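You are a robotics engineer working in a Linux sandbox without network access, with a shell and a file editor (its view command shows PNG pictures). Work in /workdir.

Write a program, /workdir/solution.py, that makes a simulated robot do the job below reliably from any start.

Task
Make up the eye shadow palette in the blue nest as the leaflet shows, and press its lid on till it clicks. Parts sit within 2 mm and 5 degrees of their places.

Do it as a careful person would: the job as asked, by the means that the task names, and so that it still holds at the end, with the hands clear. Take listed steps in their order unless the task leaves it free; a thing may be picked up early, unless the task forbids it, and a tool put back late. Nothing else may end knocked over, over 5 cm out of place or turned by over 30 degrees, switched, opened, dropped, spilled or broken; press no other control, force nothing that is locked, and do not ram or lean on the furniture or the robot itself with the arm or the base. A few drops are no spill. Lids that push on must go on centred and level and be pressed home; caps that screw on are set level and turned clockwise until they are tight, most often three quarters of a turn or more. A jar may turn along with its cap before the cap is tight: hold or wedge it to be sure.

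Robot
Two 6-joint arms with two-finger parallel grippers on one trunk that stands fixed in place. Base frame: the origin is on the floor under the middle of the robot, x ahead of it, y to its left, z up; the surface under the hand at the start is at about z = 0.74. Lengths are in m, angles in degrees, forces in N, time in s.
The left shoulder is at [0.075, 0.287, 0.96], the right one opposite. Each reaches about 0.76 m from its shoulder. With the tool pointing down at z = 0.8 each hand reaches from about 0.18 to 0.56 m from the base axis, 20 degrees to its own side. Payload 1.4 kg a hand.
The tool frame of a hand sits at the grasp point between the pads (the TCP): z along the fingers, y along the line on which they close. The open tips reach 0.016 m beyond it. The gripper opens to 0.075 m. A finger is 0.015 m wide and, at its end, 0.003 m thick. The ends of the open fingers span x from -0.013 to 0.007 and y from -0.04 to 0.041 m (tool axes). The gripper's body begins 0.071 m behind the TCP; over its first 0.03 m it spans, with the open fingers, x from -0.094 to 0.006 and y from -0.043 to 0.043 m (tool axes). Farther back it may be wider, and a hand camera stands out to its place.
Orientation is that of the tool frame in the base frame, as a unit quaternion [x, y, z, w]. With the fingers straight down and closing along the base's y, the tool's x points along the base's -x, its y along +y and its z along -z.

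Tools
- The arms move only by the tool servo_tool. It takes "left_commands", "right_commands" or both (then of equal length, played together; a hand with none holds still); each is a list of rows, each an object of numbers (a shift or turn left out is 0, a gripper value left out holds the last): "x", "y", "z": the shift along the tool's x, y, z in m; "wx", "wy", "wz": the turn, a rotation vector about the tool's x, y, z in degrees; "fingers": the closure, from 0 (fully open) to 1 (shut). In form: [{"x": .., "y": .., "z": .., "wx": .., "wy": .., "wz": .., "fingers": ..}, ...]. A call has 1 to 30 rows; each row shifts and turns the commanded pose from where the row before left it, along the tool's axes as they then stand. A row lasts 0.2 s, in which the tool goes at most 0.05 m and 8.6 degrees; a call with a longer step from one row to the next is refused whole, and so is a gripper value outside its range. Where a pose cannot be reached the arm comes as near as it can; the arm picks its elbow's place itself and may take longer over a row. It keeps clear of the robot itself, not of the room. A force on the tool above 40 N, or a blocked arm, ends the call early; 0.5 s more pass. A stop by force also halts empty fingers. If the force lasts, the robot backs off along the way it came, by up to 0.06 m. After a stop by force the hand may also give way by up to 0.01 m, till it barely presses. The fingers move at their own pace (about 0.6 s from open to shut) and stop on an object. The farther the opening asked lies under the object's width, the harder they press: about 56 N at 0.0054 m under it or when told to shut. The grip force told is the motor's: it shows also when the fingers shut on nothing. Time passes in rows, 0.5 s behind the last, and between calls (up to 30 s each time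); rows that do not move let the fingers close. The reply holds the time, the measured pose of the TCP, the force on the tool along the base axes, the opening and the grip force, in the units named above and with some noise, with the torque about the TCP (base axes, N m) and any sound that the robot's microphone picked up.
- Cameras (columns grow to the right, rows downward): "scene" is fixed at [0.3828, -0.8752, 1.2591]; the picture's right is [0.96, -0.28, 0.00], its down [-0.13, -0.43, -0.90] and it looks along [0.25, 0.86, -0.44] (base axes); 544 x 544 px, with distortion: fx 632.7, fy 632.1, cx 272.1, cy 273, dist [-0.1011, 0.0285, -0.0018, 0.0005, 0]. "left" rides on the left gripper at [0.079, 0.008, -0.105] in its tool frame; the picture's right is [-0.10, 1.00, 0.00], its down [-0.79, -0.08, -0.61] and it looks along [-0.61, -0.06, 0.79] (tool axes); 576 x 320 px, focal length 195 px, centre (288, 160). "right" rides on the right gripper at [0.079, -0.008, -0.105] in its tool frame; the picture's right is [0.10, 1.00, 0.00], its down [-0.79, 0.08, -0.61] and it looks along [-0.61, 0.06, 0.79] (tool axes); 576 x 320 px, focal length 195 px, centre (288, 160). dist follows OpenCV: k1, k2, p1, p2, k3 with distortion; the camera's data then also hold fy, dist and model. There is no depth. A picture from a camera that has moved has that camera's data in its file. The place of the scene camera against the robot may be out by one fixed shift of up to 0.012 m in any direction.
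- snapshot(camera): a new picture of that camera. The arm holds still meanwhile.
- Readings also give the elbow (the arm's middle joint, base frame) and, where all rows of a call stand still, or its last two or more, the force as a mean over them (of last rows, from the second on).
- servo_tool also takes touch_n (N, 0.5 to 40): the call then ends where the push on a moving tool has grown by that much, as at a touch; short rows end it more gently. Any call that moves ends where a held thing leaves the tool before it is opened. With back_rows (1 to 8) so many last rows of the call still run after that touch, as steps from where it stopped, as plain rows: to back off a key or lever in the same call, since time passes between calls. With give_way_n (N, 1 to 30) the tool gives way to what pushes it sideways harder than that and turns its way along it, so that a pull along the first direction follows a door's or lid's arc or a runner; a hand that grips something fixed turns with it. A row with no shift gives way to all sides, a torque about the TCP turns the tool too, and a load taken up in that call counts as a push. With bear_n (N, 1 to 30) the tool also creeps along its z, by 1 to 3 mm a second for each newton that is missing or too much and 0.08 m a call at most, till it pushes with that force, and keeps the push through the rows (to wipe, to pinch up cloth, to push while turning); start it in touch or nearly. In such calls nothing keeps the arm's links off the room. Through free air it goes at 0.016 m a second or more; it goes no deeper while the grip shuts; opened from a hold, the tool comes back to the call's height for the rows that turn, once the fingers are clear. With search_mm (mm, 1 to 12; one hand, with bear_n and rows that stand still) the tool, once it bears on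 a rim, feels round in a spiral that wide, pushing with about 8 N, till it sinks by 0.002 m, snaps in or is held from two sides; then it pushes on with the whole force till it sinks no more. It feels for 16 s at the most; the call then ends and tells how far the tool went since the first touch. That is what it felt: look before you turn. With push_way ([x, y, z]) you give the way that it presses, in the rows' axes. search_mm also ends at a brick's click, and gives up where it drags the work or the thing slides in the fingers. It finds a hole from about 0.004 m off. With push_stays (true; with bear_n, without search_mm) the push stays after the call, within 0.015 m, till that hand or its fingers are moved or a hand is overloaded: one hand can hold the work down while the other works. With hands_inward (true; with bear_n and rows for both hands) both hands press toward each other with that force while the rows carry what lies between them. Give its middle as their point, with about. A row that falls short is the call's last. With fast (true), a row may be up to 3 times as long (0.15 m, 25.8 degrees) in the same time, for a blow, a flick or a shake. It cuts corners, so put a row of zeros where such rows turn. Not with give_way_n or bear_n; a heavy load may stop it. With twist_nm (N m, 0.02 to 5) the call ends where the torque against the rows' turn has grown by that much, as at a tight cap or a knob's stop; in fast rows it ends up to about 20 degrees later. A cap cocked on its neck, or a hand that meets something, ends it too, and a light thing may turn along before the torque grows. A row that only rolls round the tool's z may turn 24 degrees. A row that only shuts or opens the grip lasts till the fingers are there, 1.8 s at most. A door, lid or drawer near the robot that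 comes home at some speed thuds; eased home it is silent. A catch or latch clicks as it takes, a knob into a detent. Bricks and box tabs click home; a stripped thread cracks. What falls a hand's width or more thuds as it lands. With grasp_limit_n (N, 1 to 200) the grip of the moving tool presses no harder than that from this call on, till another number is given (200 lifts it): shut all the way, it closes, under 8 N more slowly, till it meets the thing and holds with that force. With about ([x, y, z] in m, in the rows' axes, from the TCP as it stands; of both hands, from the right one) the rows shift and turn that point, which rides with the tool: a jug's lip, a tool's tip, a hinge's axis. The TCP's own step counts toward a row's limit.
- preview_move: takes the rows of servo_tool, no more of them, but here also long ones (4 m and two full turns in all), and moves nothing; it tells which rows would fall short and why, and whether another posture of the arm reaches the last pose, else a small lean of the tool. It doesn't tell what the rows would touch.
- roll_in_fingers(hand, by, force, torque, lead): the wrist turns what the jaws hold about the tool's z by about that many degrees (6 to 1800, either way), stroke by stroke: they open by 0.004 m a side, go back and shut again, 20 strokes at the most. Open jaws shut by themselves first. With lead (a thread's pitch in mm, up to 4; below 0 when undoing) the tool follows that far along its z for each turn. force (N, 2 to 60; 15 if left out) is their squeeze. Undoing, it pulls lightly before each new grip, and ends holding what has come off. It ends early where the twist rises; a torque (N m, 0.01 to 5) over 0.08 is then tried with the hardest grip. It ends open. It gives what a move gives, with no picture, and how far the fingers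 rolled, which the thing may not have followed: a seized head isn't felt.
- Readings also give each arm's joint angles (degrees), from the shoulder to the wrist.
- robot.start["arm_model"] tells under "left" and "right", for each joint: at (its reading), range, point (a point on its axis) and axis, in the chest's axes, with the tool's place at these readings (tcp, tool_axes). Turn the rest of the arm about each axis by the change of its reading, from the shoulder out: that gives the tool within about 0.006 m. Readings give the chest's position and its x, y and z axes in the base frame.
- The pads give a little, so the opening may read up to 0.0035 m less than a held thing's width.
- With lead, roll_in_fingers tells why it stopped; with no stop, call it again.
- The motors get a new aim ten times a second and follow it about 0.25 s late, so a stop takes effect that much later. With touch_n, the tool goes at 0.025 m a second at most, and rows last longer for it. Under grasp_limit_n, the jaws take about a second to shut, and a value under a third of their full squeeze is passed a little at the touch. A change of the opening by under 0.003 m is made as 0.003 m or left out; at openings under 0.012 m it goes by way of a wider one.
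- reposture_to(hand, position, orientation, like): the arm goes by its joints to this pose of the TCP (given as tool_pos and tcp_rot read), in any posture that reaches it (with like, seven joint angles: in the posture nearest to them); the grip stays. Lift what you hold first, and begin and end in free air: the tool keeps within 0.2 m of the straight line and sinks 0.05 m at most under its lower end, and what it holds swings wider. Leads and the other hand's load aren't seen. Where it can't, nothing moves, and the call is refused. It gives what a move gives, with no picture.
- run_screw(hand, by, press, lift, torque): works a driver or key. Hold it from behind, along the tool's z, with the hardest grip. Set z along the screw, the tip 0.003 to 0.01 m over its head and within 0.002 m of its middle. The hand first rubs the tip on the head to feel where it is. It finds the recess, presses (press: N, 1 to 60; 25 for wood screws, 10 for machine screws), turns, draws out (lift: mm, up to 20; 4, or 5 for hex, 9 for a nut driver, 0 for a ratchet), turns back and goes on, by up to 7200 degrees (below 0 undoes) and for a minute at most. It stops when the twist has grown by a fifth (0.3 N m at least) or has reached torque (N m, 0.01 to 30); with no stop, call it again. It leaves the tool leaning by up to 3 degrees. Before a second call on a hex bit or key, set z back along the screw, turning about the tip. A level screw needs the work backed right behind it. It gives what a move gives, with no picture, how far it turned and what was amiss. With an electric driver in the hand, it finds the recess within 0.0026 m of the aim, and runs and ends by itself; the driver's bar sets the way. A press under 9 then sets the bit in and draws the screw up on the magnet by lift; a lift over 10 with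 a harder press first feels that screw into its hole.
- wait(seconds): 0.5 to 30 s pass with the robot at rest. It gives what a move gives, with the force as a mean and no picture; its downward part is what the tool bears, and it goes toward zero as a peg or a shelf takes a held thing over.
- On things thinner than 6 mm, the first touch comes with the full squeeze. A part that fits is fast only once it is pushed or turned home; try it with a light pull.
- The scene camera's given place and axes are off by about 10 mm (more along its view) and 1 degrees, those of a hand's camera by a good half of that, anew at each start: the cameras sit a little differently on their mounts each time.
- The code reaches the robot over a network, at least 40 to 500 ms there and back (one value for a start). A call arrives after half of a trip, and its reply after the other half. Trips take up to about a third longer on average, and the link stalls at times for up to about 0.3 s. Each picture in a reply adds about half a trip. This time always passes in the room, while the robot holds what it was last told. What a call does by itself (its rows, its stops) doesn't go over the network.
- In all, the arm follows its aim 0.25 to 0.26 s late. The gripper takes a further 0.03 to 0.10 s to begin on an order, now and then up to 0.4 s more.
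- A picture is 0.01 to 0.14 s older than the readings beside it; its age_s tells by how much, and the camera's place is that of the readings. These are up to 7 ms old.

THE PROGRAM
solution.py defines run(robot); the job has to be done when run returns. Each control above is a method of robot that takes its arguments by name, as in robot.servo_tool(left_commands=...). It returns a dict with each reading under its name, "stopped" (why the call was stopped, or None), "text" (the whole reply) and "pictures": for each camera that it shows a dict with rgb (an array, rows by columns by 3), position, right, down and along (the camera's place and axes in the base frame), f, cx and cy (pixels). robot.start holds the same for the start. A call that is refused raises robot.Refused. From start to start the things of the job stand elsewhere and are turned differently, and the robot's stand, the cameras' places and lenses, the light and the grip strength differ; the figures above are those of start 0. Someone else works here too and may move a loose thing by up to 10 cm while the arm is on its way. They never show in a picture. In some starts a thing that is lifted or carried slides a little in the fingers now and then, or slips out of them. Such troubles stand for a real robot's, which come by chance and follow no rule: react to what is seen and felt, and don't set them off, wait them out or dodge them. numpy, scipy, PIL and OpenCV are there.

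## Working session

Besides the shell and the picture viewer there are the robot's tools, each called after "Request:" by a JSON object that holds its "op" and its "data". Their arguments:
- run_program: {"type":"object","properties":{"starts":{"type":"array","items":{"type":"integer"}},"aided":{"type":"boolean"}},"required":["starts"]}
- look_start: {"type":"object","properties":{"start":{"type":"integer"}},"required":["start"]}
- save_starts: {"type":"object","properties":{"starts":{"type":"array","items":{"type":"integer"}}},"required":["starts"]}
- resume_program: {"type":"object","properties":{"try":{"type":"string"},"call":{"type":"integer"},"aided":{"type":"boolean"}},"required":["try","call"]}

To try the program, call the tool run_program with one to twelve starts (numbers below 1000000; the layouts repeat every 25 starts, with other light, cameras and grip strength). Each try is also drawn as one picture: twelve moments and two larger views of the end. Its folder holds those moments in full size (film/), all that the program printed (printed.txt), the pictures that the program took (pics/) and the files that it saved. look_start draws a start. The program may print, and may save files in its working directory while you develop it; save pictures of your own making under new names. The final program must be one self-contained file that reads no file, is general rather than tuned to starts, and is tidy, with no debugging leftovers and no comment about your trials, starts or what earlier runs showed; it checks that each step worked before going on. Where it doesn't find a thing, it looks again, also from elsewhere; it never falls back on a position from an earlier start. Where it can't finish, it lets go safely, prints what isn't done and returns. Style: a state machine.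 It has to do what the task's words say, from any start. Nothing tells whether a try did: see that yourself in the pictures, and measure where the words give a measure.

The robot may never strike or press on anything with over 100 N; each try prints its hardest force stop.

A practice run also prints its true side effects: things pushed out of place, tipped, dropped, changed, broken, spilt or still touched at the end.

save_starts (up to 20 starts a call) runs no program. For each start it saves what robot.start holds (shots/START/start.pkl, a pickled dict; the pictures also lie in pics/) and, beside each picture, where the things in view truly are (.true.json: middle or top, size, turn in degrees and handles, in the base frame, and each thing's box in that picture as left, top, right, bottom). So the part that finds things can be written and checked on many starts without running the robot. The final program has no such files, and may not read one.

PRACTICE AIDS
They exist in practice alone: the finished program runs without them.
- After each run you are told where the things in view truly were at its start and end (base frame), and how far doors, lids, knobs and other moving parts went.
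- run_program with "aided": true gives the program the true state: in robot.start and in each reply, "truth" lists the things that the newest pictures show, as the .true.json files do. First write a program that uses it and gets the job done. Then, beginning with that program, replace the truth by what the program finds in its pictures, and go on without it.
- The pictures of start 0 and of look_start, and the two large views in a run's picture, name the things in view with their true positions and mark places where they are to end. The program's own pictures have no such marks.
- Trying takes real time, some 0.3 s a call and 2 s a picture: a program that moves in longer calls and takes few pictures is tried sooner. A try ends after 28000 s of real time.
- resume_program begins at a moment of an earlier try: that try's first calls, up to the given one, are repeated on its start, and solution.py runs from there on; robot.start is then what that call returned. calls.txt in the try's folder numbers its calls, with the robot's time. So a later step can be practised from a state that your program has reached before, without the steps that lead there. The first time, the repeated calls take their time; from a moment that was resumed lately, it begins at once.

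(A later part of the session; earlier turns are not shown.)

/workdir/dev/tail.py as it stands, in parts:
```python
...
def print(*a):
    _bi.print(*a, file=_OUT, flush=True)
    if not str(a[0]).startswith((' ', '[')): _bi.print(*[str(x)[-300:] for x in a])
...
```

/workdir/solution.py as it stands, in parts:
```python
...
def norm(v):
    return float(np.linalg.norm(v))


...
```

Request:
{"op": "run_program", "data": {"starts": [200,201,202,203,204,205,206,207,208,209,210,211], "aided": false}}

```text
start 200: the program ran to its end; ended at 776 s after 394 calls; force stops 0; side effects: none; picture: runs/048_start200/film.png
truly, at the start (base frame, m): palette nest middle [0.453, 0.017, 0.748], turned 25.0 degrees; palette case middle [0.41, 0.376, 0.757], turned -88.0 degrees; palette insert middle [0.498, 0.379, 0.757], turned -88.0 degrees; eye shadow pan middle [0.64, -0.218, 0.756], turned -92.0 degrees; eye shadow pan middle [0.638, -0.286, 0.756], turned -92.0 degrees; eye shadow pan middle [0.636, -0.354, 0.756], turned -92.0 degrees; eye shadow pan middle [0.56, -0.216, 0.756], turned -92.0 degrees; eye shadow pan middle [0.558, -0.284, 0.756], turned -92.0 degrees; eye shadow pan middle [0.556, -0.352, 0.756], turned -92.0 degrees; shadow applicator middle [0.473, -0.281, 0.756], turned -92.0 degrees; palette lid middle [0.586, 0.383, 0.757], turned -88.0 degrees; yellow t-shirt middle [0.31, -0.586, 0.775], its own corners (two of the hem, then the upper outer ends) [[0.305, -0.667, 0.742], [0.287, -0.591, 0.741], [0.408, -0.57, 0.741], [0.237, -0.647, 0.743]], the middle of its top edge [0.362, -0.494, 0.742], 17% lying open; first palette tray middle [0.498, 0.379, 0.75], turned -88.0 degrees; second palette tray middle [0.553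, -0.284, 0.746], turned -92.0 degrees
truly, at the end (base frame, m): palette nest middle [0.453, 0.017, 0.748], turned 25.0 degrees; palette case middle [0.45, 0.024, 0.757], turned -155.0 degrees; palette insert middle [0.45, 0.023, 0.761], turned 25.0 degrees; eye shadow pan middle [0.459, 0.035, 0.765], turned 25.0 degrees; eye shadow pan middle [0.388, 0.002, 0.765], turned 25.0 degrees; eye shadow pan middle [0.506, 0.058, 0.765], turned 25.0 degrees; eye shadow pan middle [0.412, 0.013, 0.765], turned -155.0 degrees; eye shadow pan middle [0.482, 0.047, 0.766], turned -155.0 degrees; eye shadow pan middle [0.435, 0.024, 0.765], turned -154.0 degrees; shadow applicator middle [0.457, 0.009, 0.765], turned -154.0 degrees; palette lid middle [0.45, 0.024, 0.767], turned 25.0 degrees; yellow t-shirt middle [0.31, -0.586, 0.775], its own corners (two of the hem, then the upper outer ends) [[0.305, -0.667, 0.742], [0.287, -0.591, 0.741], [0.408, -0.57, 0.741], [0.237, -0.647, 0.743]], the middle of its top edge [0.362, -0.494, 0.742], 17% lying open; first palette tray middle [0.498, 0.379, 0.75], turned -88.0 degrees; second palette tray middle [0.553, -0.284, 0.746], turned -92.0 degrees
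The palette is made up, and its lid has clicked.

start 201: the program ran to its end; ended at 901 s after 421 calls; force stops 0; side effects: none; picture: runs/048_start201/film.png
truly, at the start (base frame, m): palette nest middle [0.409, -0.007, 0.748], turned -50.0 degrees; palette case middle [0.467, 0.409, 0.757], turned -106.0 degrees; palette insert middle [0.552, 0.385, 0.757], turned -106.0 degrees; eye shadow pan middle [0.619, -0.257, 0.756], turned -106.0 degrees; eye shadow pan middle [0.6, -0.322, 0.756], turned -106.0 degrees; eye shadow pan middle [0.581, -0.388, 0.756], turned -106.0 degrees; eye shadow pan middle [0.542, -0.235, 0.756], turned -106.0 degrees; eye shadow pan middle [0.523, -0.301, 0.756], turned -106.0 degrees; eye shadow pan middle [0.505, -0.366, 0.756], turned -106.0 degrees; shadow applicator middle [0.441, -0.277, 0.756], turned -106.0 degrees; palette lid middle [0.636, 0.36, 0.757], turned -106.0 degrees; yellow t-shirt middle [0.31, -0.686, 0.775], its own corners (two of the hem, then the upper outer ends) [[0.305, -0.767, 0.742], [0.287, -0.691, 0.741], [0.408, -0.67, 0.741], [0.237, -0.747, 0.743]], the middle of its top edge [0.362, -0.594, 0.742], 17% lying open; gift box middle [0.19, 0.74, 0.885], turned 0.0 degrees; small parcel middle [0.4, 0.8, 0.9], turned 0.0 degrees; second palette tray middle [0.518, -0.299, 0.746], turned -106.0 degrees; first palette tray middle [0.552, 0.385, 0.75], turned -106.0 degrees
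truly, at the end (base frame, m): palette nest middle [0.409, -0.007, 0.748], turned -50.0 degrees; palette case middle [0.415, -0.002, 0.757], turned 130.0 degrees; palette insert middle [0.415, -0.002, 0.761], turned -49.0 degrees; eye shadow pan middle [0.429, -0.007, 0.765], turned -50.0 degrees; eye shadow pan middle [0.378, 0.052, 0.765], turned -49.0 degrees; eye shadow pan middle [0.462, -0.047, 0.765], turned -49.0 degrees; eye shadow pan middle [0.395, 0.032, 0.765], turned 131.0 degrees; eye shadow pan middle [0.446, -0.027, 0.765], turned 131.0 degrees; eye shadow pan middle [0.412, 0.012, 0.765], turned 131.0 degrees; shadow applicator middle [0.402, -0.011, 0.765], turned 131.0 degrees; palette lid middle [0.415, -0.002, 0.767], turned -49.0 degrees; second palette tray middle [0.519, -0.299, 0.746], turned -106.0 degrees; first palette tray middle [0.552, 0.385, 0.75], turned -106.0 degrees; yellow t-shirt middle [0.31, -0.686, 0.775], its own corners (two of the hem, then the upper outer ends) [[0.305, -0.767, 0.742], [0.287, -0.691, 0.741], [0.408, -0.67, 0.741], [0.237, -0.747, 0.743]], the middle of its top edge [0.362, -0.594, 0.742], 17% lying open; gift box middle [0.19, 0.74, 0.885], turned 0.0 degrees; small parcel middle [0.4, 0.8, 0.9], turned 0.0 degrees
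truly, parts that move: gift box lid turns from 0 (shut) to 115 (open) degrees: 110 at the start, 110 to 110 on the way, 110 at the end
The palette is made up, and its lid has clicked.

start 202: the program ran to its end; ended at 621 s after 330 calls; force stops 0; side effects: none; picture: runs/048_start202/film.png
truly, at the start (base frame, m): palette nest middle [0.397, 0.038, 0.748], turned -102.0 degrees; palette case middle [0.46, 0.411, 0.757], turned -109.0 degrees; palette insert middle [0.544, 0.382, 0.757], turned -109.0 degrees; eye shadow pan middle [0.61, -0.244, 0.756], turned -89.0 degrees; eye shadow pan middle [0.611, -0.312, 0.756], turned -89.0 degrees; eye shadow pan middle [0.613, -0.38, 0.756], turned -89.0 degrees; eye shadow pan middle [0.53, -0.245, 0.756], turned -89.0 degrees; eye shadow pan middle [0.531, -0.313, 0.756], turned -89.0 degrees; eye shadow pan middle [0.533, -0.381, 0.756], turned -89.0 degrees; shadow applicator middle [0.446, -0.315, 0.756], turned -89.0 degrees; palette lid middle [0.627, 0.353, 0.757], turned -109.0 degrees; yellow t-shirt middle [0.31, -0.686, 0.775], its own corners (two of the hem, then the upper outer ends) [[0.305, -0.767, 0.742], [0.287, -0.691, 0.741], [0.408, -0.67, 0.741], [0.237, -0.747, 0.743]], the middle of its top edge [0.362, -0.594, 0.742], 17% lying open; gift box middle [0.19, 0.74, 0.885], turned 0.0 degrees; gift box lid middle [0.19, 0.817, 0.977], turned to 110.0 degrees (shut 0.0, open 115.0); second palette tray middle [0.526, -0.313, 0.746], turned -89.0 degrees; small parcel middle [0.4, 0.8, 0.9], turned 0.0 degrees
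truly, at the end (base frame, m): palette nest middle [0.397, 0.038, 0.748], turned -102.0 degrees; palette case middle [0.405, 0.036, 0.757], turned 78.0 degrees; palette insert middle [0.405, 0.036, 0.761], turned -101.0 degrees; eye shadow pan middle [0.41, 0.023, 0.765], turned -101.0 degrees; eye shadow pan middle [0.425, 0.099, 0.765], turned -101.0 degrees; eye shadow pan middle [0.399, -0.029, 0.765], turned -101.0 degrees; eye shadow pan middle [0.42, 0.073, 0.765], turned 78.0 degrees; eye shadow pan middle [0.405, -0.003, 0.765], turned -102.0 degrees; eye shadow pan middle [0.415, 0.048, 0.765], turned -102.0 degrees; shadow applicator middle [0.39, 0.038, 0.765], turned -102.0 degrees; palette lid middle [0.405, 0.036, 0.767], turned -102.0 degrees; first palette tray middle [0.544, 0.382, 0.75], turned -109.0 degrees; second palette tray middle [0.527, -0.313, 0.746], turned -89.0 degrees; yellow t-shirt middle [0.31, -0.686, 0.775], its own corners (two of the hem, then the upper outer ends) [[0.305, -0.767, 0.742], [0.287, -0.691, 0.741], [0.408, -0.67, 0.741], [0.237, -0.747, 0.743]], the middle of its top edge [0.362, -0.594, 0.742], 17% lying open; gift box middle [0.19, 0.74, 0.885], turned 0.0 degrees; small parcel middle [0.4, 0.8, 0.9], turned 0.0 degrees
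truly, parts that move: gift box lid turns from 0 (shut) to 115 (open) degrees: 110 at the start, 110 to 110 on the way, 110 at the end
The palette is made up, and its lid has clicked.

start 203: the program ran to its end; ended at 635 s after 316 calls; force stops 0; side effects: none; picture: runs/048_start203/film.png
truly, at the start (base frame, m): palette nest middle [0.439, -0.026, 0.748], turned 49.0 degrees; palette case middle [0.413, 0.27, 0.757], turned -70.0 degrees; palette insert middle [0.496, 0.3, 0.757], turned -70.0 degrees; eye shadow pan middle [0.619, -0.268, 0.756], turned -93.0 degrees; eye shadow pan middle [0.616, -0.336, 0.756], turned -93.0 degrees; eye shadow pan middle [0.613, -0.403, 0.756], turned -93.0 degrees; eye shadow pan middle [0.54, -0.264, 0.756], turned -93.0 degrees; eye shadow pan middle [0.536, -0.332, 0.756], turned -93.0 degrees; eye shadow pan middle [0.533, -0.4, 0.756], turned -93.0 degrees; shadow applicator middle [0.451, -0.328, 0.756], turned -93.0 degrees; palette lid middle [0.579, 0.331, 0.757], turned -70.0 degrees; yellow t-shirt middle [0.31, -0.686, 0.775], its own corners (two of the hem, then the upper outer ends) [[0.305, -0.767, 0.742], [0.287, -0.691, 0.741], [0.408, -0.67, 0.741], [0.237, -0.747, 0.743]], the middle of its top edge [0.362, -0.594, 0.742], 17% lying open; first palette tray middle [0.496, 0.3, 0.75], turned -70.0 degrees; second palette tray middle [0.531, -0.332, 0.746], turned -93.0 degrees
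truly, at the end (base frame, m): palette nest middle [0.439, -0.026, 0.748], turned 49.0 degrees; palette case middle [0.433, -0.021, 0.757], turned -131.0 degrees; palette insert middle [0.433, -0.022, 0.761], turned 49.0 degrees; eye shadow pan middle [0.436, -0.008, 0.765], turned -131.0 degrees; eye shadow pan middle [0.385, -0.066, 0.765], turned -131.0 degrees; eye shadow pan middle [0.47, 0.032, 0.765], turned -131.0 degrees; eye shadow pan middle [0.402, -0.047, 0.765], turned -131.0 degrees; eye shadow pan middle [0.453, 0.012, 0.765], turned -131.0 degrees; eye shadow pan middle [0.418, -0.027, 0.765], turned -131.0 degrees; shadow applicator middle [0.445, -0.032, 0.765], turned -131.0 degrees; palette lid middle [0.433, -0.021, 0.767], turned -131.0 degrees; first palette tray middle [0.496, 0.3, 0.75], turned -70.0 degrees; second palette tray middle [0.532, -0.332, 0.746], turned -93.0 degrees; yellow t-shirt middle [0.31, -0.686, 0.775], its own corners (two of the hem, then the upper outer ends) [[0.305, -0.767, 0.742], [0.287, -0.691, 0.741], [0.408, -0.67, 0.741], [0.237, -0.747, 0.743]], the middle of its top edge [0.362, -0.594, 0.742], 17% lying open; gift box middle [0.19, 0.74, 0.885], turned 0.0 degrees; small parcel middle [0.4, 0.8, 0.9], turned 0.0 degrees
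The palette is made up, and its lid has clicked.

start 204: the program ran to its end; ended at 795 s after 413 calls; force stops 0; side effects: none; picture: runs/048_start204/film.png
truly, at the start (base frame, m): palette nest middle [0.384, -0.093, 0.748], turned -175.0 degrees; palette case middle [0.455, 0.262, 0.757], turned -75.0 degrees; palette insert middle [0.54, 0.284, 0.757], turned -75.0 degrees; eye shadow pan middle [0.607, -0.286, 0.756], turned -80.0 degrees; eye shadow pan middle [0.619, -0.353, 0.756], turned -80.0 degrees; eye shadow pan middle [0.631, -0.42, 0.756], turned -80.0 degrees; eye shadow pan middle [0.529, -0.3, 0.756], turned -80.0 degrees; eye shadow pan middle [0.54, -0.367, 0.756], turned -80.0 degrees; eye shadow pan middle [0.552, -0.434, 0.756], turned -80.0 degrees; shadow applicator middle [0.456, -0.381, 0.756], turned -80.0 degrees; palette lid middle [0.625, 0.307, 0.757], turned -75.0 degrees; yellow t-shirt middle [0.31, -0.736, 0.775], its own corners (two of the hem, then the upper outer ends) [[0.305, -0.817, 0.742], [0.287, -0.741, 0.741], [0.408, -0.72, 0.741], [0.237, -0.797, 0.743]], the middle of its top edge [0.362, -0.644, 0.742], 17% lying open; second palette tray middle [0.535, -0.368, 0.746], turned -80.0 degrees; first palette tray middle [0.54, 0.284, 0.75], turned -75.0 degrees
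truly, at the end (base frame, m): palette nest middle [0.384, -0.093, 0.748], turned -175.0 degrees; palette case middle [0.386, -0.1, 0.757], turned 5.0 degrees; palette insert middle [0.386, -0.1, 0.761], turned -176.0 degrees; eye shadow pan middle [0.374, -0.107, 0.765], turned 4.0 degrees; eye shadow pan middle [0.451, -0.101, 0.765], turned 4.0 degrees; eye shadow pan middle [0.322, -0.112, 0.765], turned 4.0 degrees; eye shadow pan middle [0.426, -0.103, 0.765], turned -176.0 degrees; eye shadow pan middle [0.348, -0.109, 0.765], turned -175.0 degrees; eye shadow pan middle [0.4, -0.105, 0.765], turned 4.0 degrees; shadow applicator middle [0.385, -0.084, 0.765], turned 5.0 degrees; palette lid middle [0.386, -0.1, 0.767], turned 5.0 degrees; second palette tray middle [0.535, -0.368, 0.746], turned -80.0 degrees; first palette tray middle [0.54, 0.284, 0.75], turned -75.0 degrees; gift box middle [0.19, 0.69, 0.885], turned 0.0 degrees; small parcel middle [0.4, 0.75, 0.9], turned 0.0 degrees; yellow t-shirt middle [0.31, -0.736, 0.775], its own corners (two of the hem, then the upper outer ends) [[0.305, -0.817, 0.742], [0.287, -0.741, 0.741], [0.408, -0.72, 0.741], [0.237, -0.797, 0.743]], the middle of its top edge [0.362, -0.644, 0.742], 17% lying open
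The palette is made up, and its lid has clicked.

start 205: the program ran to its end; ended at 867 s after 382 calls; force stops 0; side effects: none; picture: runs/048_start205/film.png
truly, at the start (base frame, m): palette nest middle [0.417, 0.009, 0.748], turned 28.0 degrees; palette case middle [0.431, 0.296, 0.757], turned -93.0 degrees; palette insert middle [0.518, 0.291, 0.757], turned -93.0 degrees; eye shadow pan middle [0.614, -0.319, 0.756], turned -108.0 degrees; eye shadow pan middle [0.594, -0.384, 0.756], turned -108.0 degrees; eye shadow pan middle [0.573, -0.449, 0.756], turned -108.0 degrees; eye shadow pan middle [0.538, -0.295, 0.756], turned -108.0 degrees; eye shadow pan middle [0.517, -0.36, 0.756], turned -108.0 degrees; eye shadow pan middle [0.497, -0.425, 0.756], turned -108.0 degrees; shadow applicator middle [0.436, -0.334, 0.756], turned -108.0 degrees; palette lid middle [0.606, 0.286, 0.757], turned -93.0 degrees; yellow t-shirt middle [0.31, -0.686, 0.775], its own corners (two of the hem, then the upper outer ends) [[0.305, -0.767, 0.742], [0.287, -0.691, 0.741], [0.408, -0.67, 0.741], [0.237, -0.747, 0.743]], the middle of its top edge [0.362, -0.594, 0.742], 17% lying open; first palette tray middle [0.518, 0.291, 0.75], turned -93.0 degrees; second palette tray middle [0.513, -0.358, 0.746], turned -108.0 degrees
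truly, at the end (base frame, m): palette nest middle [0.416, 0.009, 0.748], turned 28.0 degrees; palette case middle [0.412, 0.015, 0.757], turned -152.0 degrees; palette insert middle [0.412, 0.015, 0.761], turned 28.0 degrees; eye shadow pan middle [0.42, 0.027, 0.765], turned 28.0 degrees; eye shadow pan middle [0.351, -0.009, 0.765], turned 27.0 degrees; eye shadow pan middle [0.467, 0.052, 0.765], turned 28.0 degrees; eye shadow pan middle [0.375, 0.003, 0.765], turned -152.0 degrees; eye shadow pan middle [0.444, 0.04, 0.765], turned -152.0 degrees; eye shadow pan middle [0.398, 0.015, 0.765], turned -152.0 degrees; shadow applicator middle [0.42, 0.001, 0.765], turned -152.0 degrees; palette lid middle [0.412, 0.015, 0.767], turned 28.0 degrees; second palette tray middle [0.513, -0.358, 0.746], turned -108.0 degrees; first palette tray middle [0.519, 0.291, 0.75], turned -93.0 degrees; yellow t-shirt middle [0.31, -0.686, 0.775], its own corners (two of the hem, then the upper outer ends) [[0.305, -0.767, 0.742], [0.287, -0.691, 0.741], [0.408, -0.67, 0.741], [0.237, -0.747, 0.743]], the middle of its top edge [0.362, -0.594, 0.742], 17% lying open; small parcel middle [0.4, 0.8, 0.9], turned 0.0 degrees
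The palette is made up, and its lid has clicked.

start 206: the program ran to its end; ended at 1042 s after 508 calls; force stops 0; side effects: none; picture: runs/048_start206/film.png
truly, at the start (base frame, m): palette nest middle [0.432, -0.075, 0.748], turned -37.0 degrees; palette case middle [0.485, 0.386, 0.757], turned -106.0 degrees; palette insert middle [0.569, 0.362, 0.757], turned -106.0 degrees; eye shadow pan middle [0.633, -0.311, 0.756], turned -91.0 degrees; eye shadow pan middle [0.631, -0.379, 0.756], turned -91.0 degrees; eye shadow pan middle [0.629, -0.447, 0.756], turned -91.0 degrees; eye shadow pan middle [0.553, -0.309, 0.756], turned -91.0 degrees; eye shadow pan middle [0.551, -0.377, 0.756], turned -91.0 degrees; eye shadow pan middle [0.549, -0.445, 0.756], turned -91.0 degrees; shadow applicator middle [0.466, -0.375, 0.756], turned -91.0 degrees; palette lid middle [0.653, 0.337, 0.757], turned -106.0 degrees; yellow t-shirt middle [0.31, -0.686, 0.775], its own corners (two of the hem, then the upper outer ends) [[0.305, -0.767, 0.742], [0.287, -0.691, 0.741], [0.408, -0.67, 0.741], [0.237, -0.747, 0.743]], the middle of its top edge [0.362, -0.594, 0.742], 17% lying open; gift box middle [0.19, 0.74, 0.885], turned 0.0 degrees; first palette tray middle [0.569, 0.362, 0.75], turned -106.0 degrees; gift box lid middle [0.19, 0.817, 0.977], turned to 110.0 degrees (shut 0.0, open 115.0); small parcel middle [0.4, 0.8, 0.9], turned 0.0 degrees
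truly, at the end (base frame, m): palette nest middle [0.432, -0.075, 0.748], turned -37.0 degrees; palette case middle [0.437, -0.067, 0.757], turned 143.0 degrees; palette insert middle [0.437, -0.067, 0.761], turned -37.0 degrees; eye shadow pan middle [0.452, -0.069, 0.765], turned -37.0 degrees; eye shadow pan middle [0.39, -0.022, 0.765], turned -37.0 degrees; eye shadow pan middle [0.493, -0.1, 0.765], turned -37.0 degrees; eye shadow pan middle [0.41, -0.038, 0.765], turned -37.0 degrees; eye shadow pan middle [0.472, -0.085, 0.765], turned 143.0 degrees; eye shadow pan middle [0.431, -0.053, 0.765], turned -37.0 degrees; shadow applicator middle [0.428, -0.079, 0.765], turned 143.0 degrees; palette lid middle [0.437, -0.067, 0.767], turned 143.0 degrees; second palette tray middle [0.546, -0.377, 0.746], turned -91.0 degrees; first palette tray middle [0.569, 0.361, 0.75], turned -106.0 degrees; yellow t-shirt middle [0.31, -0.686, 0.775], its own corners (two of the hem, then the upper outer ends) [[0.305, -0.767, 0.742], [0.287, -0.691, 0.741], [0.408, -0.67, 0.741], [0.237, -0.747, 0.743]], the middle of its top edge [0.362, -0.594, 0.742], 17% lying open; gift box middle [0.19, 0.74, 0.885], turned 0.0 degrees; small parcel middle [0.4, 0.8, 0.9], turned 0.0 degrees
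truly, parts that move: gift box lid turns from 0 (shut) to 115 (open) degrees: 110 at the start, 110 to 110 on the way, 110 at the end
The pink left the fingers.
The lid left the fingers.
The palette is made up, and its lid has clicked.

start 207: the program ran to its end; ended at 742 s after 386 calls; force stops 0; side effects: none; picture: runs/048_start207/film.png
truly, at the start (base frame, m): palette nest middle [0.477, -0.033, 0.748], turned -149.0 degrees; palette case middle [0.438, 0.382, 0.757], turned -103.0 degrees; palette insert middle [0.524, 0.362, 0.757], turned -103.0 degrees; eye shadow pan middle [0.638, -0.249, 0.756], turned -90.0 degrees; eye shadow pan middle [0.638, -0.317, 0.756], turned -90.0 degrees; eye shadow pan middle [0.638, -0.385, 0.756], turned -90.0 degrees; eye shadow pan middle [0.558, -0.249, 0.756], turned -90.0 degrees; eye shadow pan middle [0.558, -0.317, 0.756], turned -90.0 degrees; eye shadow pan middle [0.558, -0.385, 0.756], turned -90.0 degrees; shadow applicator middle [0.473, -0.317, 0.756], turned -90.0 degrees; palette lid middle [0.61, 0.343, 0.757], turned -103.0 degrees; yellow t-shirt middle [0.31, -0.686, 0.775], its own corners (two of the hem, then the upper outer ends) [[0.305, -0.767, 0.742], [0.287, -0.691, 0.741], [0.408, -0.67, 0.741], [0.237, -0.747, 0.743]], the middle of its top edge [0.362, -0.594, 0.742], 17% lying open; gift box middle [0.19, 0.74, 0.885], turned 0.0 degrees; first palette tray middle [0.524, 0.362, 0.75], turned -103.0 degrees; small parcel middle [0.4, 0.8, 0.9], turned 0.0 degrees; second palette tray middle [0.553, -0.317, 0.746], turned -90.0 degrees
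truly, at the end (base frame, m): palette nest middle [0.477, -0.033, 0.748], turned -149.0 degrees; palette case middle [0.481, -0.039, 0.757], turned 31.0 degrees; palette insert middle [0.481, -0.038, 0.761], turned -149.0 degrees; eye shadow pan middle [0.474, -0.051, 0.765], turned 31.0 degrees; eye shadow pan middle [0.54, -0.01, 0.765], turned -149.0 degrees; eye shadow pan middle [0.429, -0.078, 0.765], turned 31.0 degrees; eye shadow pan middle [0.518, -0.024, 0.765], turned 32.0 degrees; eye shadow pan middle [0.452, -0.065, 0.765], turned -149.0 degrees; eye shadow pan middle [0.496, -0.038, 0.765], turned -148.0 degrees; shadow applicator middle [0.473, -0.025, 0.765], turned -149.0 degrees; palette lid middle [0.481, -0.039, 0.767], turned -149.0 degrees; first palette tray middle [0.524, 0.362, 0.75], turned -103.0 degrees; second palette tray middle [0.553, -0.317, 0.746], turned -90.0 degrees; yellow t-shirt middle [0.31, -0.686, 0.775], its own corners (two of the hem, then the upper outer ends) [[0.305, -0.767, 0.742], [0.287, -0.691, 0.741], [0.408, -0.67, 0.741], [0.237, -0.747, 0.743]], the middle of its top edge [0.362, -0.594, 0.742], 17% lying open; gift box middle [0.19, 0.74, 0.885], turned 0.0 degrees; small parcel middle [0.4, 0.8, 0.9], turned 0.0 degrees
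The palette is made up, and its lid has clicked.

start 208: the program ran to its end; ended at 859 s after 403 calls; force stops 0; side effects: none; picture: runs/048_start208/film.png
truly, at the start (base frame, m): palette nest middle [0.448, 0.094, 0.748], turned 156.0 degrees; palette case middle [0.466, 0.357, 0.757], turned -83.0 degrees; palette insert middle [0.553, 0.367, 0.757], turned -83.0 degrees; eye shadow pan middle [0.611, -0.235, 0.756], turned -86.0 degrees; eye shadow pan middle [0.616, -0.303, 0.756], turned -86.0 degrees; eye shadow pan middle [0.62, -0.37, 0.756], turned -86.0 degrees; eye shadow pan middle [0.531, -0.24, 0.756], turned -86.0 degrees; eye shadow pan middle [0.536, -0.308, 0.756], turned -86.0 degrees; eye shadow pan middle [0.54, -0.376, 0.756], turned -86.0 degrees; shadow applicator middle [0.451, -0.313, 0.756], turned -86.0 degrees; palette lid middle [0.641, 0.377, 0.757], turned -83.0 degrees; yellow t-shirt middle [0.31, -0.686, 0.775], its own corners (two of the hem, then the upper outer ends) [[0.305, -0.767, 0.742], [0.287, -0.691, 0.741], [0.408, -0.67, 0.741], [0.237, -0.747, 0.743]], the middle of its top edge [0.362, -0.594, 0.742], 17% lying open; second palette tray middle [0.531, -0.308, 0.746], turned -86.0 degrees; first palette tray middle [0.553, 0.367, 0.75], turned -83.0 degrees
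truly, at the end (base frame, m): palette nest middle [0.448, 0.094, 0.748], turned 156.0 degrees; palette case middle [0.446, 0.087, 0.757], turned 156.0 degrees; palette insert middle [0.445, 0.086, 0.761], turned 156.0 degrees; eye shadow pan middle [0.431, 0.085, 0.765], turned -24.0 degrees; eye shadow pan middle [0.502, 0.054, 0.765], turned -24.0 degrees; eye shadow pan middle [0.383, 0.106, 0.765], turned -24.0 degrees; eye shadow pan middle [0.478, 0.065, 0.765], turned 156.0 degrees; eye shadow pan middle [0.407, 0.096, 0.765], turned -24.0 degrees; eye shadow pan middle [0.455, 0.075, 0.765], turned -24.0 degrees; shadow applicator middle [0.453, 0.1, 0.765], turned -24.0 degrees; palette lid middle [0.446, 0.087, 0.767], turned -24.0 degrees; second palette tray middle [0.531, -0.308, 0.746], turned -86.0 degrees; first palette tray middle [0.553, 0.367, 0.75], turned -83.0 degrees; yellow t-shirt middle [0.31, -0.686, 0.775], its own corners (two of the hem, then the upper outer ends) [[0.305, -0.767, 0.742], [0.287, -0.691, 0.741], [0.408, -0.67, 0.741], [0.237, -0.747, 0.743]], the middle of its top edge [0.362, -0.594, 0.742], 17% lying open; gift box middle [0.19, 0.74, 0.885], turned 0.0 degrees; small parcel middle [0.4, 0.8, 0.9], turned 0.0 degrees
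The palette is made up, and its lid has clicked.

start 209: the program ran to its end; ended at 618 s after 315 calls; force stops 0; side effects: none; picture: runs/048_start209/film.png
truly, at the start (base frame, m): palette nest middle [0.472, -0.095, 0.748], turned 131.0 degrees; palette case middle [0.407, 0.196, 0.757], turned -74.0 degrees; palette insert middle [0.492, 0.22, 0.757], turned -74.0 degrees; eye shadow pan middle [0.632, -0.296, 0.756], turned -93.0 degrees; eye shadow pan middle [0.628, -0.364, 0.756], turned -93.0 degrees; eye shadow pan middle [0.624, -0.432, 0.756], turned -93.0 degrees; eye shadow pan middle [0.552, -0.292, 0.756], turned -93.0 degrees; eye shadow pan middle [0.548, -0.36, 0.756], turned -93.0 degrees; eye shadow pan middle [0.544, -0.427, 0.756], turned -93.0 degrees; shadow applicator middle [0.463, -0.354, 0.756], turned -93.0 degrees; palette lid middle [0.577, 0.244, 0.757], turned -74.0 degrees; yellow t-shirt middle [0.31, -0.736, 0.775], its own corners (two of the hem, then the upper outer ends) [[0.305, -0.817, 0.742], [0.287, -0.741, 0.741], [0.408, -0.72, 0.741], [0.237, -0.797, 0.743]], the middle of its top edge [0.362, -0.644, 0.742], 17% lying open; first palette tray middle [0.492, 0.22, 0.75], turned -74.0 degrees; second palette tray middle [0.543, -0.359, 0.746], turned -93.0 degrees
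truly, at the end (base frame, m): palette nest middle [0.472, -0.096, 0.748], turned 131.0 degrees; palette case middle [0.466, -0.101, 0.757], turned -49.0 degrees; palette insert middle [0.466, -0.101, 0.761], turned 131.0 degrees; eye shadow pan middle [0.451, -0.096, 0.765], turned -49.0 degrees; eye shadow pan middle [0.503, -0.155, 0.765], turned -49.0 degrees; eye shadow pan middle [0.418, -0.057, 0.765], turned -49.0 degrees; eye shadow pan middle [0.486, -0.135, 0.765], turned 131.0 degrees; eye shadow pan middle [0.434, -0.077, 0.766], turned -49.0 degrees; eye shadow pan middle [0.469, -0.116, 0.765], turned -48.0 degrees; shadow applicator middle [0.476, -0.091, 0.765], turned -49.0 degrees; palette lid middle [0.466, -0.101, 0.767], turned -49.0 degrees; first palette tray middle [0.492, 0.22, 0.75], turned -74.0 degrees; second palette tray middle [0.543, -0.359, 0.746], turned -93.0 degrees; gift box middle [0.19, 0.69, 0.885], turned 0.0 degrees; small parcel middle [0.4, 0.75, 0.9], turned 0.0 degrees; yellow t-shirt middle [0.31, -0.736, 0.775], its own corners (two of the hem, then the upper outer ends) [[0.305, -0.817, 0.742], [0.287, -0.741, 0.741], [0.408, -0.72, 0.741], [0.237, -0.797, 0.743]], the middle of its top edge [0.362, -0.644, 0.742], 17% lying open
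truly, parts that move: gift box lid turns from 0 (shut) to 115 (open) degrees: 110 at the start, 110 to 110 on the way, 110 at the end
The palette is made up, and its lid has clicked.

start 210: the program ran to its end; ended at 780 s after 396 calls; force stops 0; side effects: none; picture: runs/048_start210/film.png
truly, at the start (base frame, m): palette nest middle [0.413, -0.019, 0.748], turned -42.0 degrees; palette case middle [0.412, 0.249, 0.757], turned -69.0 degrees; palette insert middle [0.494, 0.28, 0.757], turned -69.0 degrees; eye shadow pan middle [0.642, -0.261, 0.756], turned -92.0 degrees; eye shadow pan middle [0.64, -0.329, 0.756], turned -92.0 degrees; eye shadow pan middle [0.637, -0.397, 0.756], turned -92.0 degrees; eye shadow pan middle [0.562, -0.258, 0.756], turned -92.0 degrees; eye shadow pan middle [0.56, -0.326, 0.756], turned -92.0 degrees; eye shadow pan middle [0.557, -0.394, 0.756], turned -92.0 degrees; shadow applicator middle [0.475, -0.323, 0.756], turned -92.0 degrees; palette lid middle [0.577, 0.312, 0.757], turned -69.0 degrees; yellow t-shirt middle [0.31, -0.686, 0.775], its own corners (two of the hem, then the upper outer ends) [[0.305, -0.767, 0.742], [0.287, -0.691, 0.741], [0.408, -0.67, 0.741], [0.237, -0.747, 0.743]], the middle of its top edge [0.362, -0.594, 0.742], 17% lying open; first palette tray middle [0.494, 0.28, 0.75], turned -69.0 degrees; second palette tray middle [0.555, -0.326, 0.746], turned -92.0 degrees
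truly, at the end (base frame, m): palette nest middle [0.413, -0.019, 0.748], turned -42.0 degrees; palette case middle [0.418, -0.014, 0.757], turned -41.0 degrees; palette insert middle [0.419, -0.014, 0.761], turned -41.0 degrees; eye shadow pan middle [0.433, -0.017, 0.765], turned -42.0 degrees; eye shadow pan middle [0.374, 0.035, 0.765], turned -41.0 degrees; eye shadow pan middle [0.472, -0.051, 0.765], turned -42.0 degrees; eye shadow pan middle [0.393, 0.017, 0.765], turned 139.0 degrees; eye shadow pan middle [0.452, -0.035, 0.765], turned 139.0 degrees; eye shadow pan middle [0.413, 0.0, 0.765], turned 138.0 degrees; shadow applicator middle [0.408, -0.025, 0.765], turned 138.0 degrees; palette lid middle [0.418, -0.014, 0.767], turned -42.0 degrees; first palette tray middle [0.494, 0.28, 0.75], turned -69.0 degrees; second palette tray middle [0.555, -0.326, 0.746], turned -92.0 degrees; yellow t-shirt middle [0.31, -0.686, 0.775], its own corners (two of the hem, then the upper outer ends) [[0.305, -0.767, 0.742], [0.287, -0.691, 0.741], [0.408, -0.67, 0.741], [0.237, -0.747, 0.743]], the middle of its top edge [0.362, -0.594, 0.742], 17% lying open; gift box middle [0.19, 0.74, 0.885], turned 0.0 degrees; small parcel middle [0.4, 0.8, 0.9], turned 0.0 degrees
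truly, parts that move: gift box lid turns from 0 (shut) to 115 (open) degrees: 110 at the start, 110 to 110 on the way, 110 at the end
The palette is made up, and its lid has clicked.

start 211: the program ran to its end; ended at 717 s after 390 calls; force stops 0; side effects: none; picture: runs/048_start211/film.png
truly, at the start (base frame, m): palette nest middle [0.426, 0.096, 0.748], turned 151.0 degrees; palette case middle [0.443, 0.456, 0.757], turned -95.0 degrees; palette insert middle [0.53, 0.448, 0.757], turned -95.0 degrees; eye shadow pan middle [0.614, -0.197, 0.756], turned -95.0 degrees; eye shadow pan middle [0.608, -0.264, 0.756], turned -95.0 degrees; eye shadow pan middle [0.601, -0.332, 0.756], turned -95.0 degrees; eye shadow pan middle [0.535, -0.189, 0.756], turned -95.0 degrees; eye shadow pan middle [0.528, -0.257, 0.756], turned -95.0 degrees; eye shadow pan middle [0.522, -0.324, 0.756], turned -95.0 degrees; shadow applicator middle [0.444, -0.249, 0.756], turned -95.0 degrees; palette lid middle [0.618, 0.441, 0.757], turned -95.0 degrees; yellow t-shirt middle [0.31, -0.586, 0.775], its own corners (two of the hem, then the upper outer ends) [[0.305, -0.667, 0.742], [0.287, -0.591, 0.741], [0.408, -0.57, 0.741], [0.237, -0.647, 0.743]], the middle of its top edge [0.362, -0.494, 0.742], 17% lying open; second palette tray middle [0.523, -0.256, 0.746], turned -95.0 degrees; first palette tray middle [0.53, 0.448, 0.75], turned -95.0 degrees
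truly, at the end (base frame, m): palette nest middle [0.426, 0.096, 0.748], turned 151.0 degrees; palette case middle [0.423, 0.089, 0.757], turned 151.0 degrees; palette insert middle [0.423, 0.089, 0.761], turned 151.0 degrees; eye shadow pan middle [0.408, 0.089, 0.765], turned -29.0 degrees; eye shadow pan middle [0.476, 0.051, 0.765], turned -29.0 degrees; eye shadow pan middle [0.363, 0.114, 0.765], turned -29.0 degrees; eye shadow pan middle [0.454, 0.064, 0.765], turned -29.0 degrees; eye shadow pan middle [0.385, 0.102, 0.765], turned -29.0 degrees; eye shadow pan middle [0.431, 0.077, 0.765], turned -29.0 degrees; shadow applicator middle [0.431, 0.102, 0.765], turned 151.0 degrees; palette lid middle [0.423, 0.089, 0.767], turned 151.0 degrees; yellow t-shirt middle [0.31, -0.586, 0.775], its own corners (two of the hem, then the upper outer ends) [[0.305, -0.667, 0.742], [0.287, -0.591, 0.741], [0.408, -0.57, 0.741], [0.237, -0.647, 0.743]], the middle of its top edge [0.362, -0.494, 0.742], 17% lying open; first palette tray middle [0.53, 0.448, 0.75], turned -95.0 degrees; second palette tray middle [0.523, -0.256, 0.746], turned -95.0 degrees
The palette is made up, and its lid has clicked.
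```

```bash
cd /workdir; ls runs/048_start206 runs/048_start206/film | head -40; for d in runs/048_start2*; do echo $d $(cat $d/printed.txt | tr '\n' ' '); done; head -c 1500 runs/048_start206/calls.txt; grep -n -i "thud\|left the\|lost\|slip" runs/048_start2*/calls.txt | head -20
```

```text
runs/048_start206:
calls.txt
film
film.png
pics
printed.txt
solution.py

runs/048_start206/film:
00_0s.png
01_45s.png
02_88s.png
03_136s.png
04_177s.png
05_253s.png
06_317s.png
07_443s.png
08_550s.png
09_765s.png
10_902s.png
11_1042s.png
runs/048_start200 The palette is made up, and its lid has clicked.
runs/048_start201 The palette is made up, and its lid has clicked.
runs/048_start202 The palette is made up, and its lid has clicked.
runs/048_start203 The palette is made up, and its lid has clicked.
runs/048_start204 The palette is made up, and its lid has clicked.
runs/048_start205 The palette is made up, and its lid has clicked.
runs/048_start206 The pink left the fingers. The lid left the fingers. The palette is made up, and its lid has clicked.
runs/048_start207 The palette is made up, and its lid has clicked.
runs/048_start208 The palette is made up, and its lid has clicked.
runs/048_start209 The palette is made up, and its lid has clicked.
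runs/048_start210 The palette is made up, and its lid has clicked.
runs/048_start211 The palette is made up, and its lid has clicked.
1 1.6 s servo_tool
2 8.4 s servo_tool
3 9.6 s servo_tool
4 9.9 s snapshot
5 10.3 s snapshot
6 15.7 s servo_tool
7 16.0 s snapshot
8 23.1 s servo_tool
9 23.4 s snapshot
10 30.4 s servo_tool
11 30.7 s snapshot
12 34.2 s servo_tool
13 34.5 s snapshot
14 39.3 s servo_tool
15 39.6 s snapshot
16 44.8 s servo_tool
17 45.2 s snapshot
18 49.1 s servo_tool
19 49.4 s snapshot
20 55.1 s servo_tool
21 55.4 s snapshot
22 59.4 s servo_tool
23 59.7 s snapshot
24 68.2 s servo_tool
25 71.4 s servo_tool
26 71.7 s snapshot
27 72.2 s snapshot
28 78.3 s servo_tool
29 81.7 s servo_tool
30 82.0 s snapshot
31 88.3 s servo_tool
32 88.7 s snapshot
33 92.6 s servo_tool
34 98.2 s servo_tool
35 98.5 s snapshot
36 103.5 s servo_tool
37 103.7 s snapshot
38 106.6 s servo_tool
39 106.8 s snapshot
40 109.7 s servo_tool
41 112.3 s servo_tool
42 112.6 s snapshot
43 114.8 s servo_tool
44 116.2 s wait
45 117.9 s servo_tool
46 120.6 s servo_tool
47 120.9 s snapshot
48 127.9 s servo_tool
49 129.2 s servo_tool
50 129.5 s snapshot
51 132.2 s servo_tool
52 132.5 s snapshot
53 136.2 s servo_tool
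54 136.5 s snapshot
55 138.2 s servo_tool
56 140.6 s servo_tool
57 140.9 s snapshot
58 145.8 s servo_tool
59 146.1 s snapshot
60 150.7 s servo_tool
61 151.1 s snapshot
62 153.8 s servo_tool
63 154.0 s snapshot
64 157.0 s servo_tool
65 159.5 s servo_tool
66 159.8 s snapshot
67 162.6 s servo_tool
68 162.9 s snapshot
69 164.5 s servo_tool
70 165.8 s wait
71 167.8 s servo_tool
72 170.4 s servo_tool
73 170.7 s snapshot
74 177.5 s ser
```

View /workdir/runs/048_start206/film.png

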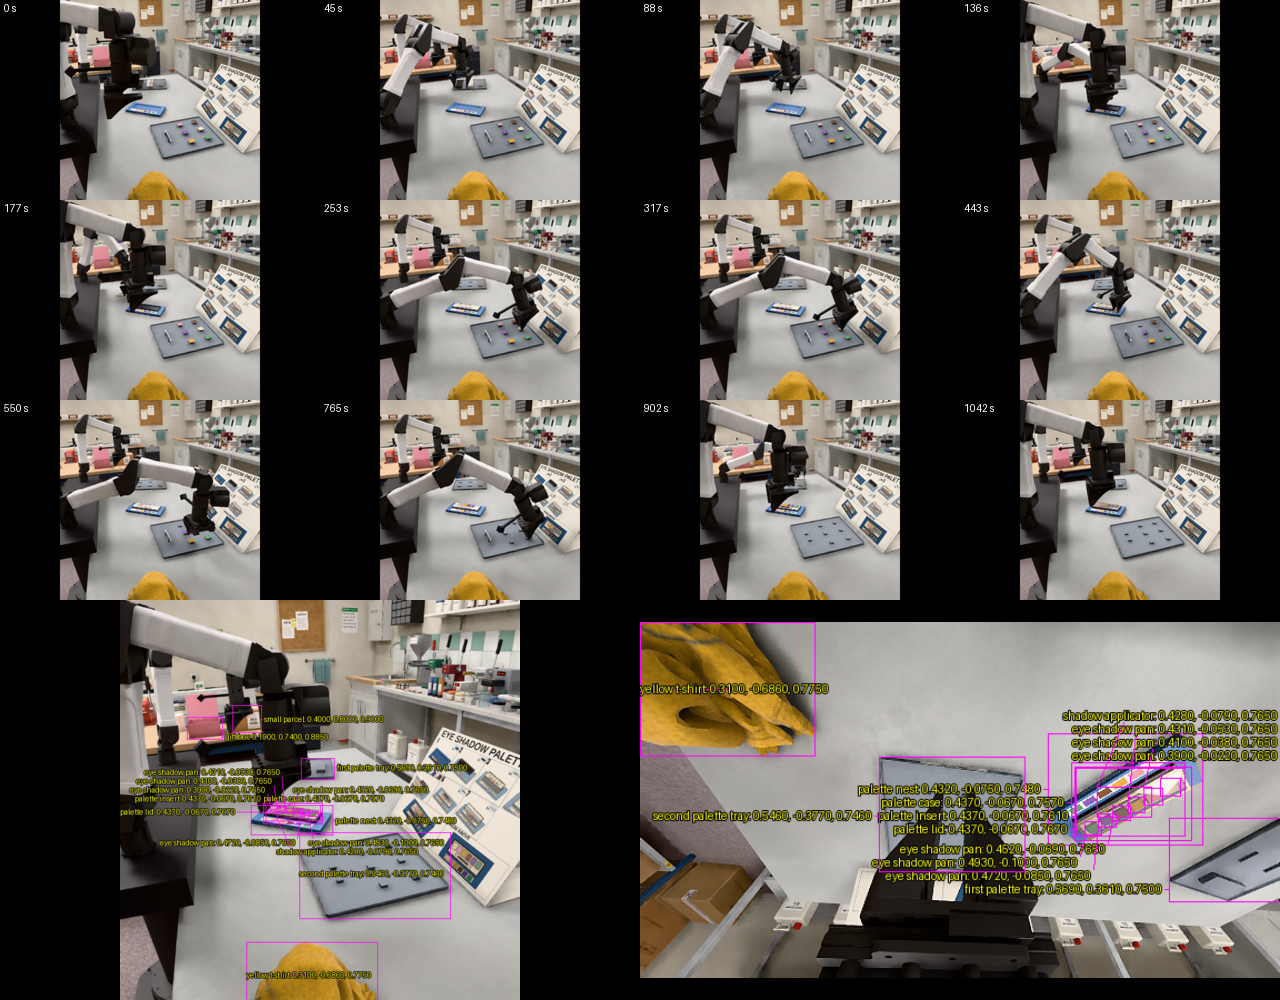

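```bash
cd /workdir && cat > dev/meas48.py <<'E'
import numpy as np
# nest, case, insert, six pans (order as reported), applicator, lid: x, y (mm), yaw
D={
200:"453 17 25;450 24 -155;450 23 25;459 35 25;388 2 25;506 58 25;412 13 -155;482 47 -155;435 24 -154;457 9 -154;450 24 25",
201:"409 -7 -50;415 -2 130;415 -2 -49;429 -7 -50;378 52 -49;462 -47 -49;395 32 131;446 -27 131;412 12 131;402 -11 131;415 -2 -49",
202:"397 38 -102;405 36 78;405 36 -101;410 23 -101;425 99 -101;399 -29 -101;420 73 78;405 -3 -102;415 48 -102;390 38 -102;405 36 -102",
203:"439 -26 49;433 -21 -131;433 -22 49;436 -8 -131;385 -66 -131;470 32 -131;402 -47 -131;453 12 -131;418 -27 -131;445 -32 -131;433 -21 -131",
204:"384 -93 -175;386 -100 5;386 -100 -176;374 -107 4;451 -101 4;322 -112 4;426 -103 -176;348 -109 -175;400 -105 4;385 -84 5;386 -100 5",
205:"416 9 28;412 15 -152;412 15 28;420 27 28;351 -9 27;467 52 28;375 3 -152;444 40 -152;398 15 -152;420 1 -152;412 15 28",
206:"432 -75 -37;437 -67 143;437 -67 -37;452 -69 -37;390 -22 -37;493 -100 -37;410 -38 -37;472 -85 143;431 -53 -37;428 -79 143;437 -67 143",
207:"477 -33 -149;481 -39 31;481 -38 -149;474 -51 31;540 -10 -149;429 -78 31;518 -24 32;452 -65 -149;496 -38 -148;473 -25 -149;481 -39 -149",
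208:"448 94 156;446 87 156;445 86 156;431 85 -24;502 54 -24;383 106 -24;478 65 156;407 96 -24;455 75 -24;453 100 -24;446 87 -24",
209:"472 -96 131;466 -101 -49;466 -101 131;451 -96 -49;503 -155 -49;418 -57 -49;486 -135 131;434 -77 -49;469 -116 -48;476 -91 -49;466 -101 -49",
210:"413 -19 -42;418 -14 -41;419 -14 -41;433 -17 -42;374 35 -41;472 -51 -42;393 17 139;452 -35 139;413 0 138;408 -25 138;418 -14 -42",
211:"426 96 151;423 89 151;423 89 151;408 89 -29;476 51 -29;363 114 -29;454 64 -29;385 102 -29;431 77 -29;431 102 151;423 89 151"}
def rel(a,b):
    t=np.radians(a[2]);d=b[:2]-a[:2]
    return np.array([np.cos(t)*d[0]+np.sin(t)*d[1],-np.sin(t)*d[0]+np.cos(t)*d[1]]),(b[2]-a[2]+90)%180-90
for s,t in D.items():
    P=np.array([r.split() for r in t.split(';')],float)
    n,c,i=P[:3]; out=[];cols=[]
    for k,p in enumerate(P[1:],1):
        d,a=rel(n,p)
        if 3<=k<=8: col=round(d[0]/26+2.5);cols.append(col);w=(26*(col-2.5),7.9+6.95)
        elif k==9: w=(0,7.9-15.65)
        else: w=(0,7.9)
        out.append((np.linalg.norm(d-w),abs(a)))
    o=np.array(out);print(s,cols,'worst mm %.1f (part %d) deg %.0f'%(o[:,0].max(),o[:,0].argmax(),o[:,1].max()),np.round(o[:,0],1))
E
python dev/meas48.py; grep -n "left the fingers" -B25 -A22 solution.py | sed -n 1,110p; ls runs/048_start206/pics | wc -l; ls runs/048_start206/pics | tail -5
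```

```text
200 [3, 0, 5, 1, 4, 2] worst mm 1.2 (part 8) deg 1 [0.4 1.2 1.1 1.  0.4 1.2 0.1 1.  1.2 0.4]
201 [3, 0, 5, 1, 4, 2] worst mm 1.4 (part 8) deg 1 [0.1 0.1 0.5 0.7 0.3 0.5 0.6 0.5 1.4 0.1]
202 [3, 0, 5, 1, 4, 2] worst mm 1.7 (part 8) deg 1 [0.4 0.4 1.4 0.5 1.  0.4 1.6 0.9 1.7 0.4]
203 [3, 0, 5, 1, 4, 2] worst mm 1.6 (part 2) deg 0 [0.2 1.2 1.6 0.7 0.9 1.3 1.2 1.6 0.9 0.2]
204 [3, 0, 5, 1, 4, 2] worst mm 2.7 (part 6) deg 1 [1.6 1.6 2.5 1.5 2.1 2.3 2.7 2.4 2.1 1.6]
205 [3, 0, 5, 1, 4, 2] worst mm 1.3 (part 2) deg 1 [1.  1.  1.3 0.9 0.9 0.9 0.7 1.1 1.2 1. ]
206 [3, 0, 5, 1, 4, 2] worst mm 2.4 (part 7) deg 0 [1.7 1.7 2.1 2.2 2.3 1.7 1.6 2.4 2.3 1.7]
207 [3, 0, 5, 1, 4, 2] worst mm 2.3 (part 3) deg 1 [0.8 1.8 1.5 2.3 1.2 1.6 1.1 1.1 1.4 0.8]
208 [3, 0, 5, 1, 4, 2] worst mm 2.1 (part 8) deg 0 [1.2 0.8 1.2 0.7 1.  0.6 0.7 1.2 2.1 1.2]
209 [3, 0, 5, 1, 4, 2] worst mm 1.9 (part 8) deg 1 [0.2 0.2 1.3 0.5 0.3 0.4 1.4 0.5 1.9 0.2]
210 [3, 0, 5, 1, 4, 2] worst mm 1.5 (part 5) deg 1 [0.9 1.1 0.5 0.8 0.9 1.5 0.9 0.8 0.3 0.9]
211 [3, 0, 5, 1, 4, 2] worst mm 1.5 (part 8) deg 0 [0.8 0.8 0.7 0.6 1.2 1.1 0.3 0.9 1.5 0.8]
1356-        return costs[self.turn] < np.inf
1357-
1358-    def held_off_seat(self):
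1359-        return self.world.off_seat(self.part, self.arm.tool @ self.arm.load.T)
1360-
1361-    def correct_aim(self):
1362-        """Learns from how far beside its aim the arm has come down."""
1363-        arm, seat = self.arm, inv(self.world.seat(self.part))
1364-        asked, reached = (seat @ tool @ arm.load.T for tool in (arm.aim, arm.tool))
1365-        miss = np.r_[(reached - asked)[:2, 3], wrap(yaw_of(reached) - yaw_of(asked))]
1366-        self.landings += 1
1367-        self.lead = np.clip(self.lead - max(1 / (self.landings + 0.3), 0.35) * (miss + self.lead), -5, 5)
1368-
1369-    def is_seated(self, name):
1370-        kind = KINDS[name]
1371-        off = self.world.off_seat(name, self.world.pose(name))
1372-        height = off[2, 3] if kind.small else carry(off, kind.corners[:4])[:, 2].max()
1373-        highest = CATCH + 1.3 if name == "lid" else 0.45 * kind.sink
1374-        return np.abs(off[:2, 3]).max() < 2.2 and abs(yaw_of(off)) < 5 and height < highest
1375-
1376-    def watch(self, needed=("nest",)):
1377-        """Looks at the held part and the nest; gives the state that deals with it if either is gone."""
1378-        arm, span = self.arm, self.plan.grip.span
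1379-        view, seen = self.sight.observe(arm, ["nest"] + self.done)
1380-        if (self.part not in seen or arm.opening < span - 3) and not arm.grips(span):
1381:            print(f"The {self.part} left the fingers.")
1382-            self.whereabouts[self.part], arm.load = arm.tool[:2, 3], None
1383-            self.sight.discover(arm, view, self.part, close=True)
1384-            self.let_go(10)
1385-            return self.choose
1386-        return next((self.missing(name) for name in needed if name not in seen), None)
1387-
1388-    def let_go(self, wider):
1389-        arm = self.arm
1390-        arm.set_fingers(arm.opening + wider)
1391-        arm.load = None
1392-        arm.lift(arm.aim, 44)
1393-
1394-    # ------------------------------------------------------------ states
1395-
1396-    def survey(self):
1397-        """Finds the nest and, by what lies on them, the two trays; lets each hand see the nest."""
1398-        world = self.world
1399-        for name in ("nest", "insert", "applicator"):
1400-            if not world.knows(name):
1401-                return self.missing(name)
1402-        for arm in sorted(self.arms, key=lambda arm: arm is not self.arm):
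1403-            if self.look_at(self.outline_of("nest"), 220, [arm]) and "nest" not in self.sight.observe(arm)[1]:
380
549_right.png
552_right.json
552_right.png
554_right.json
554_right.png
```

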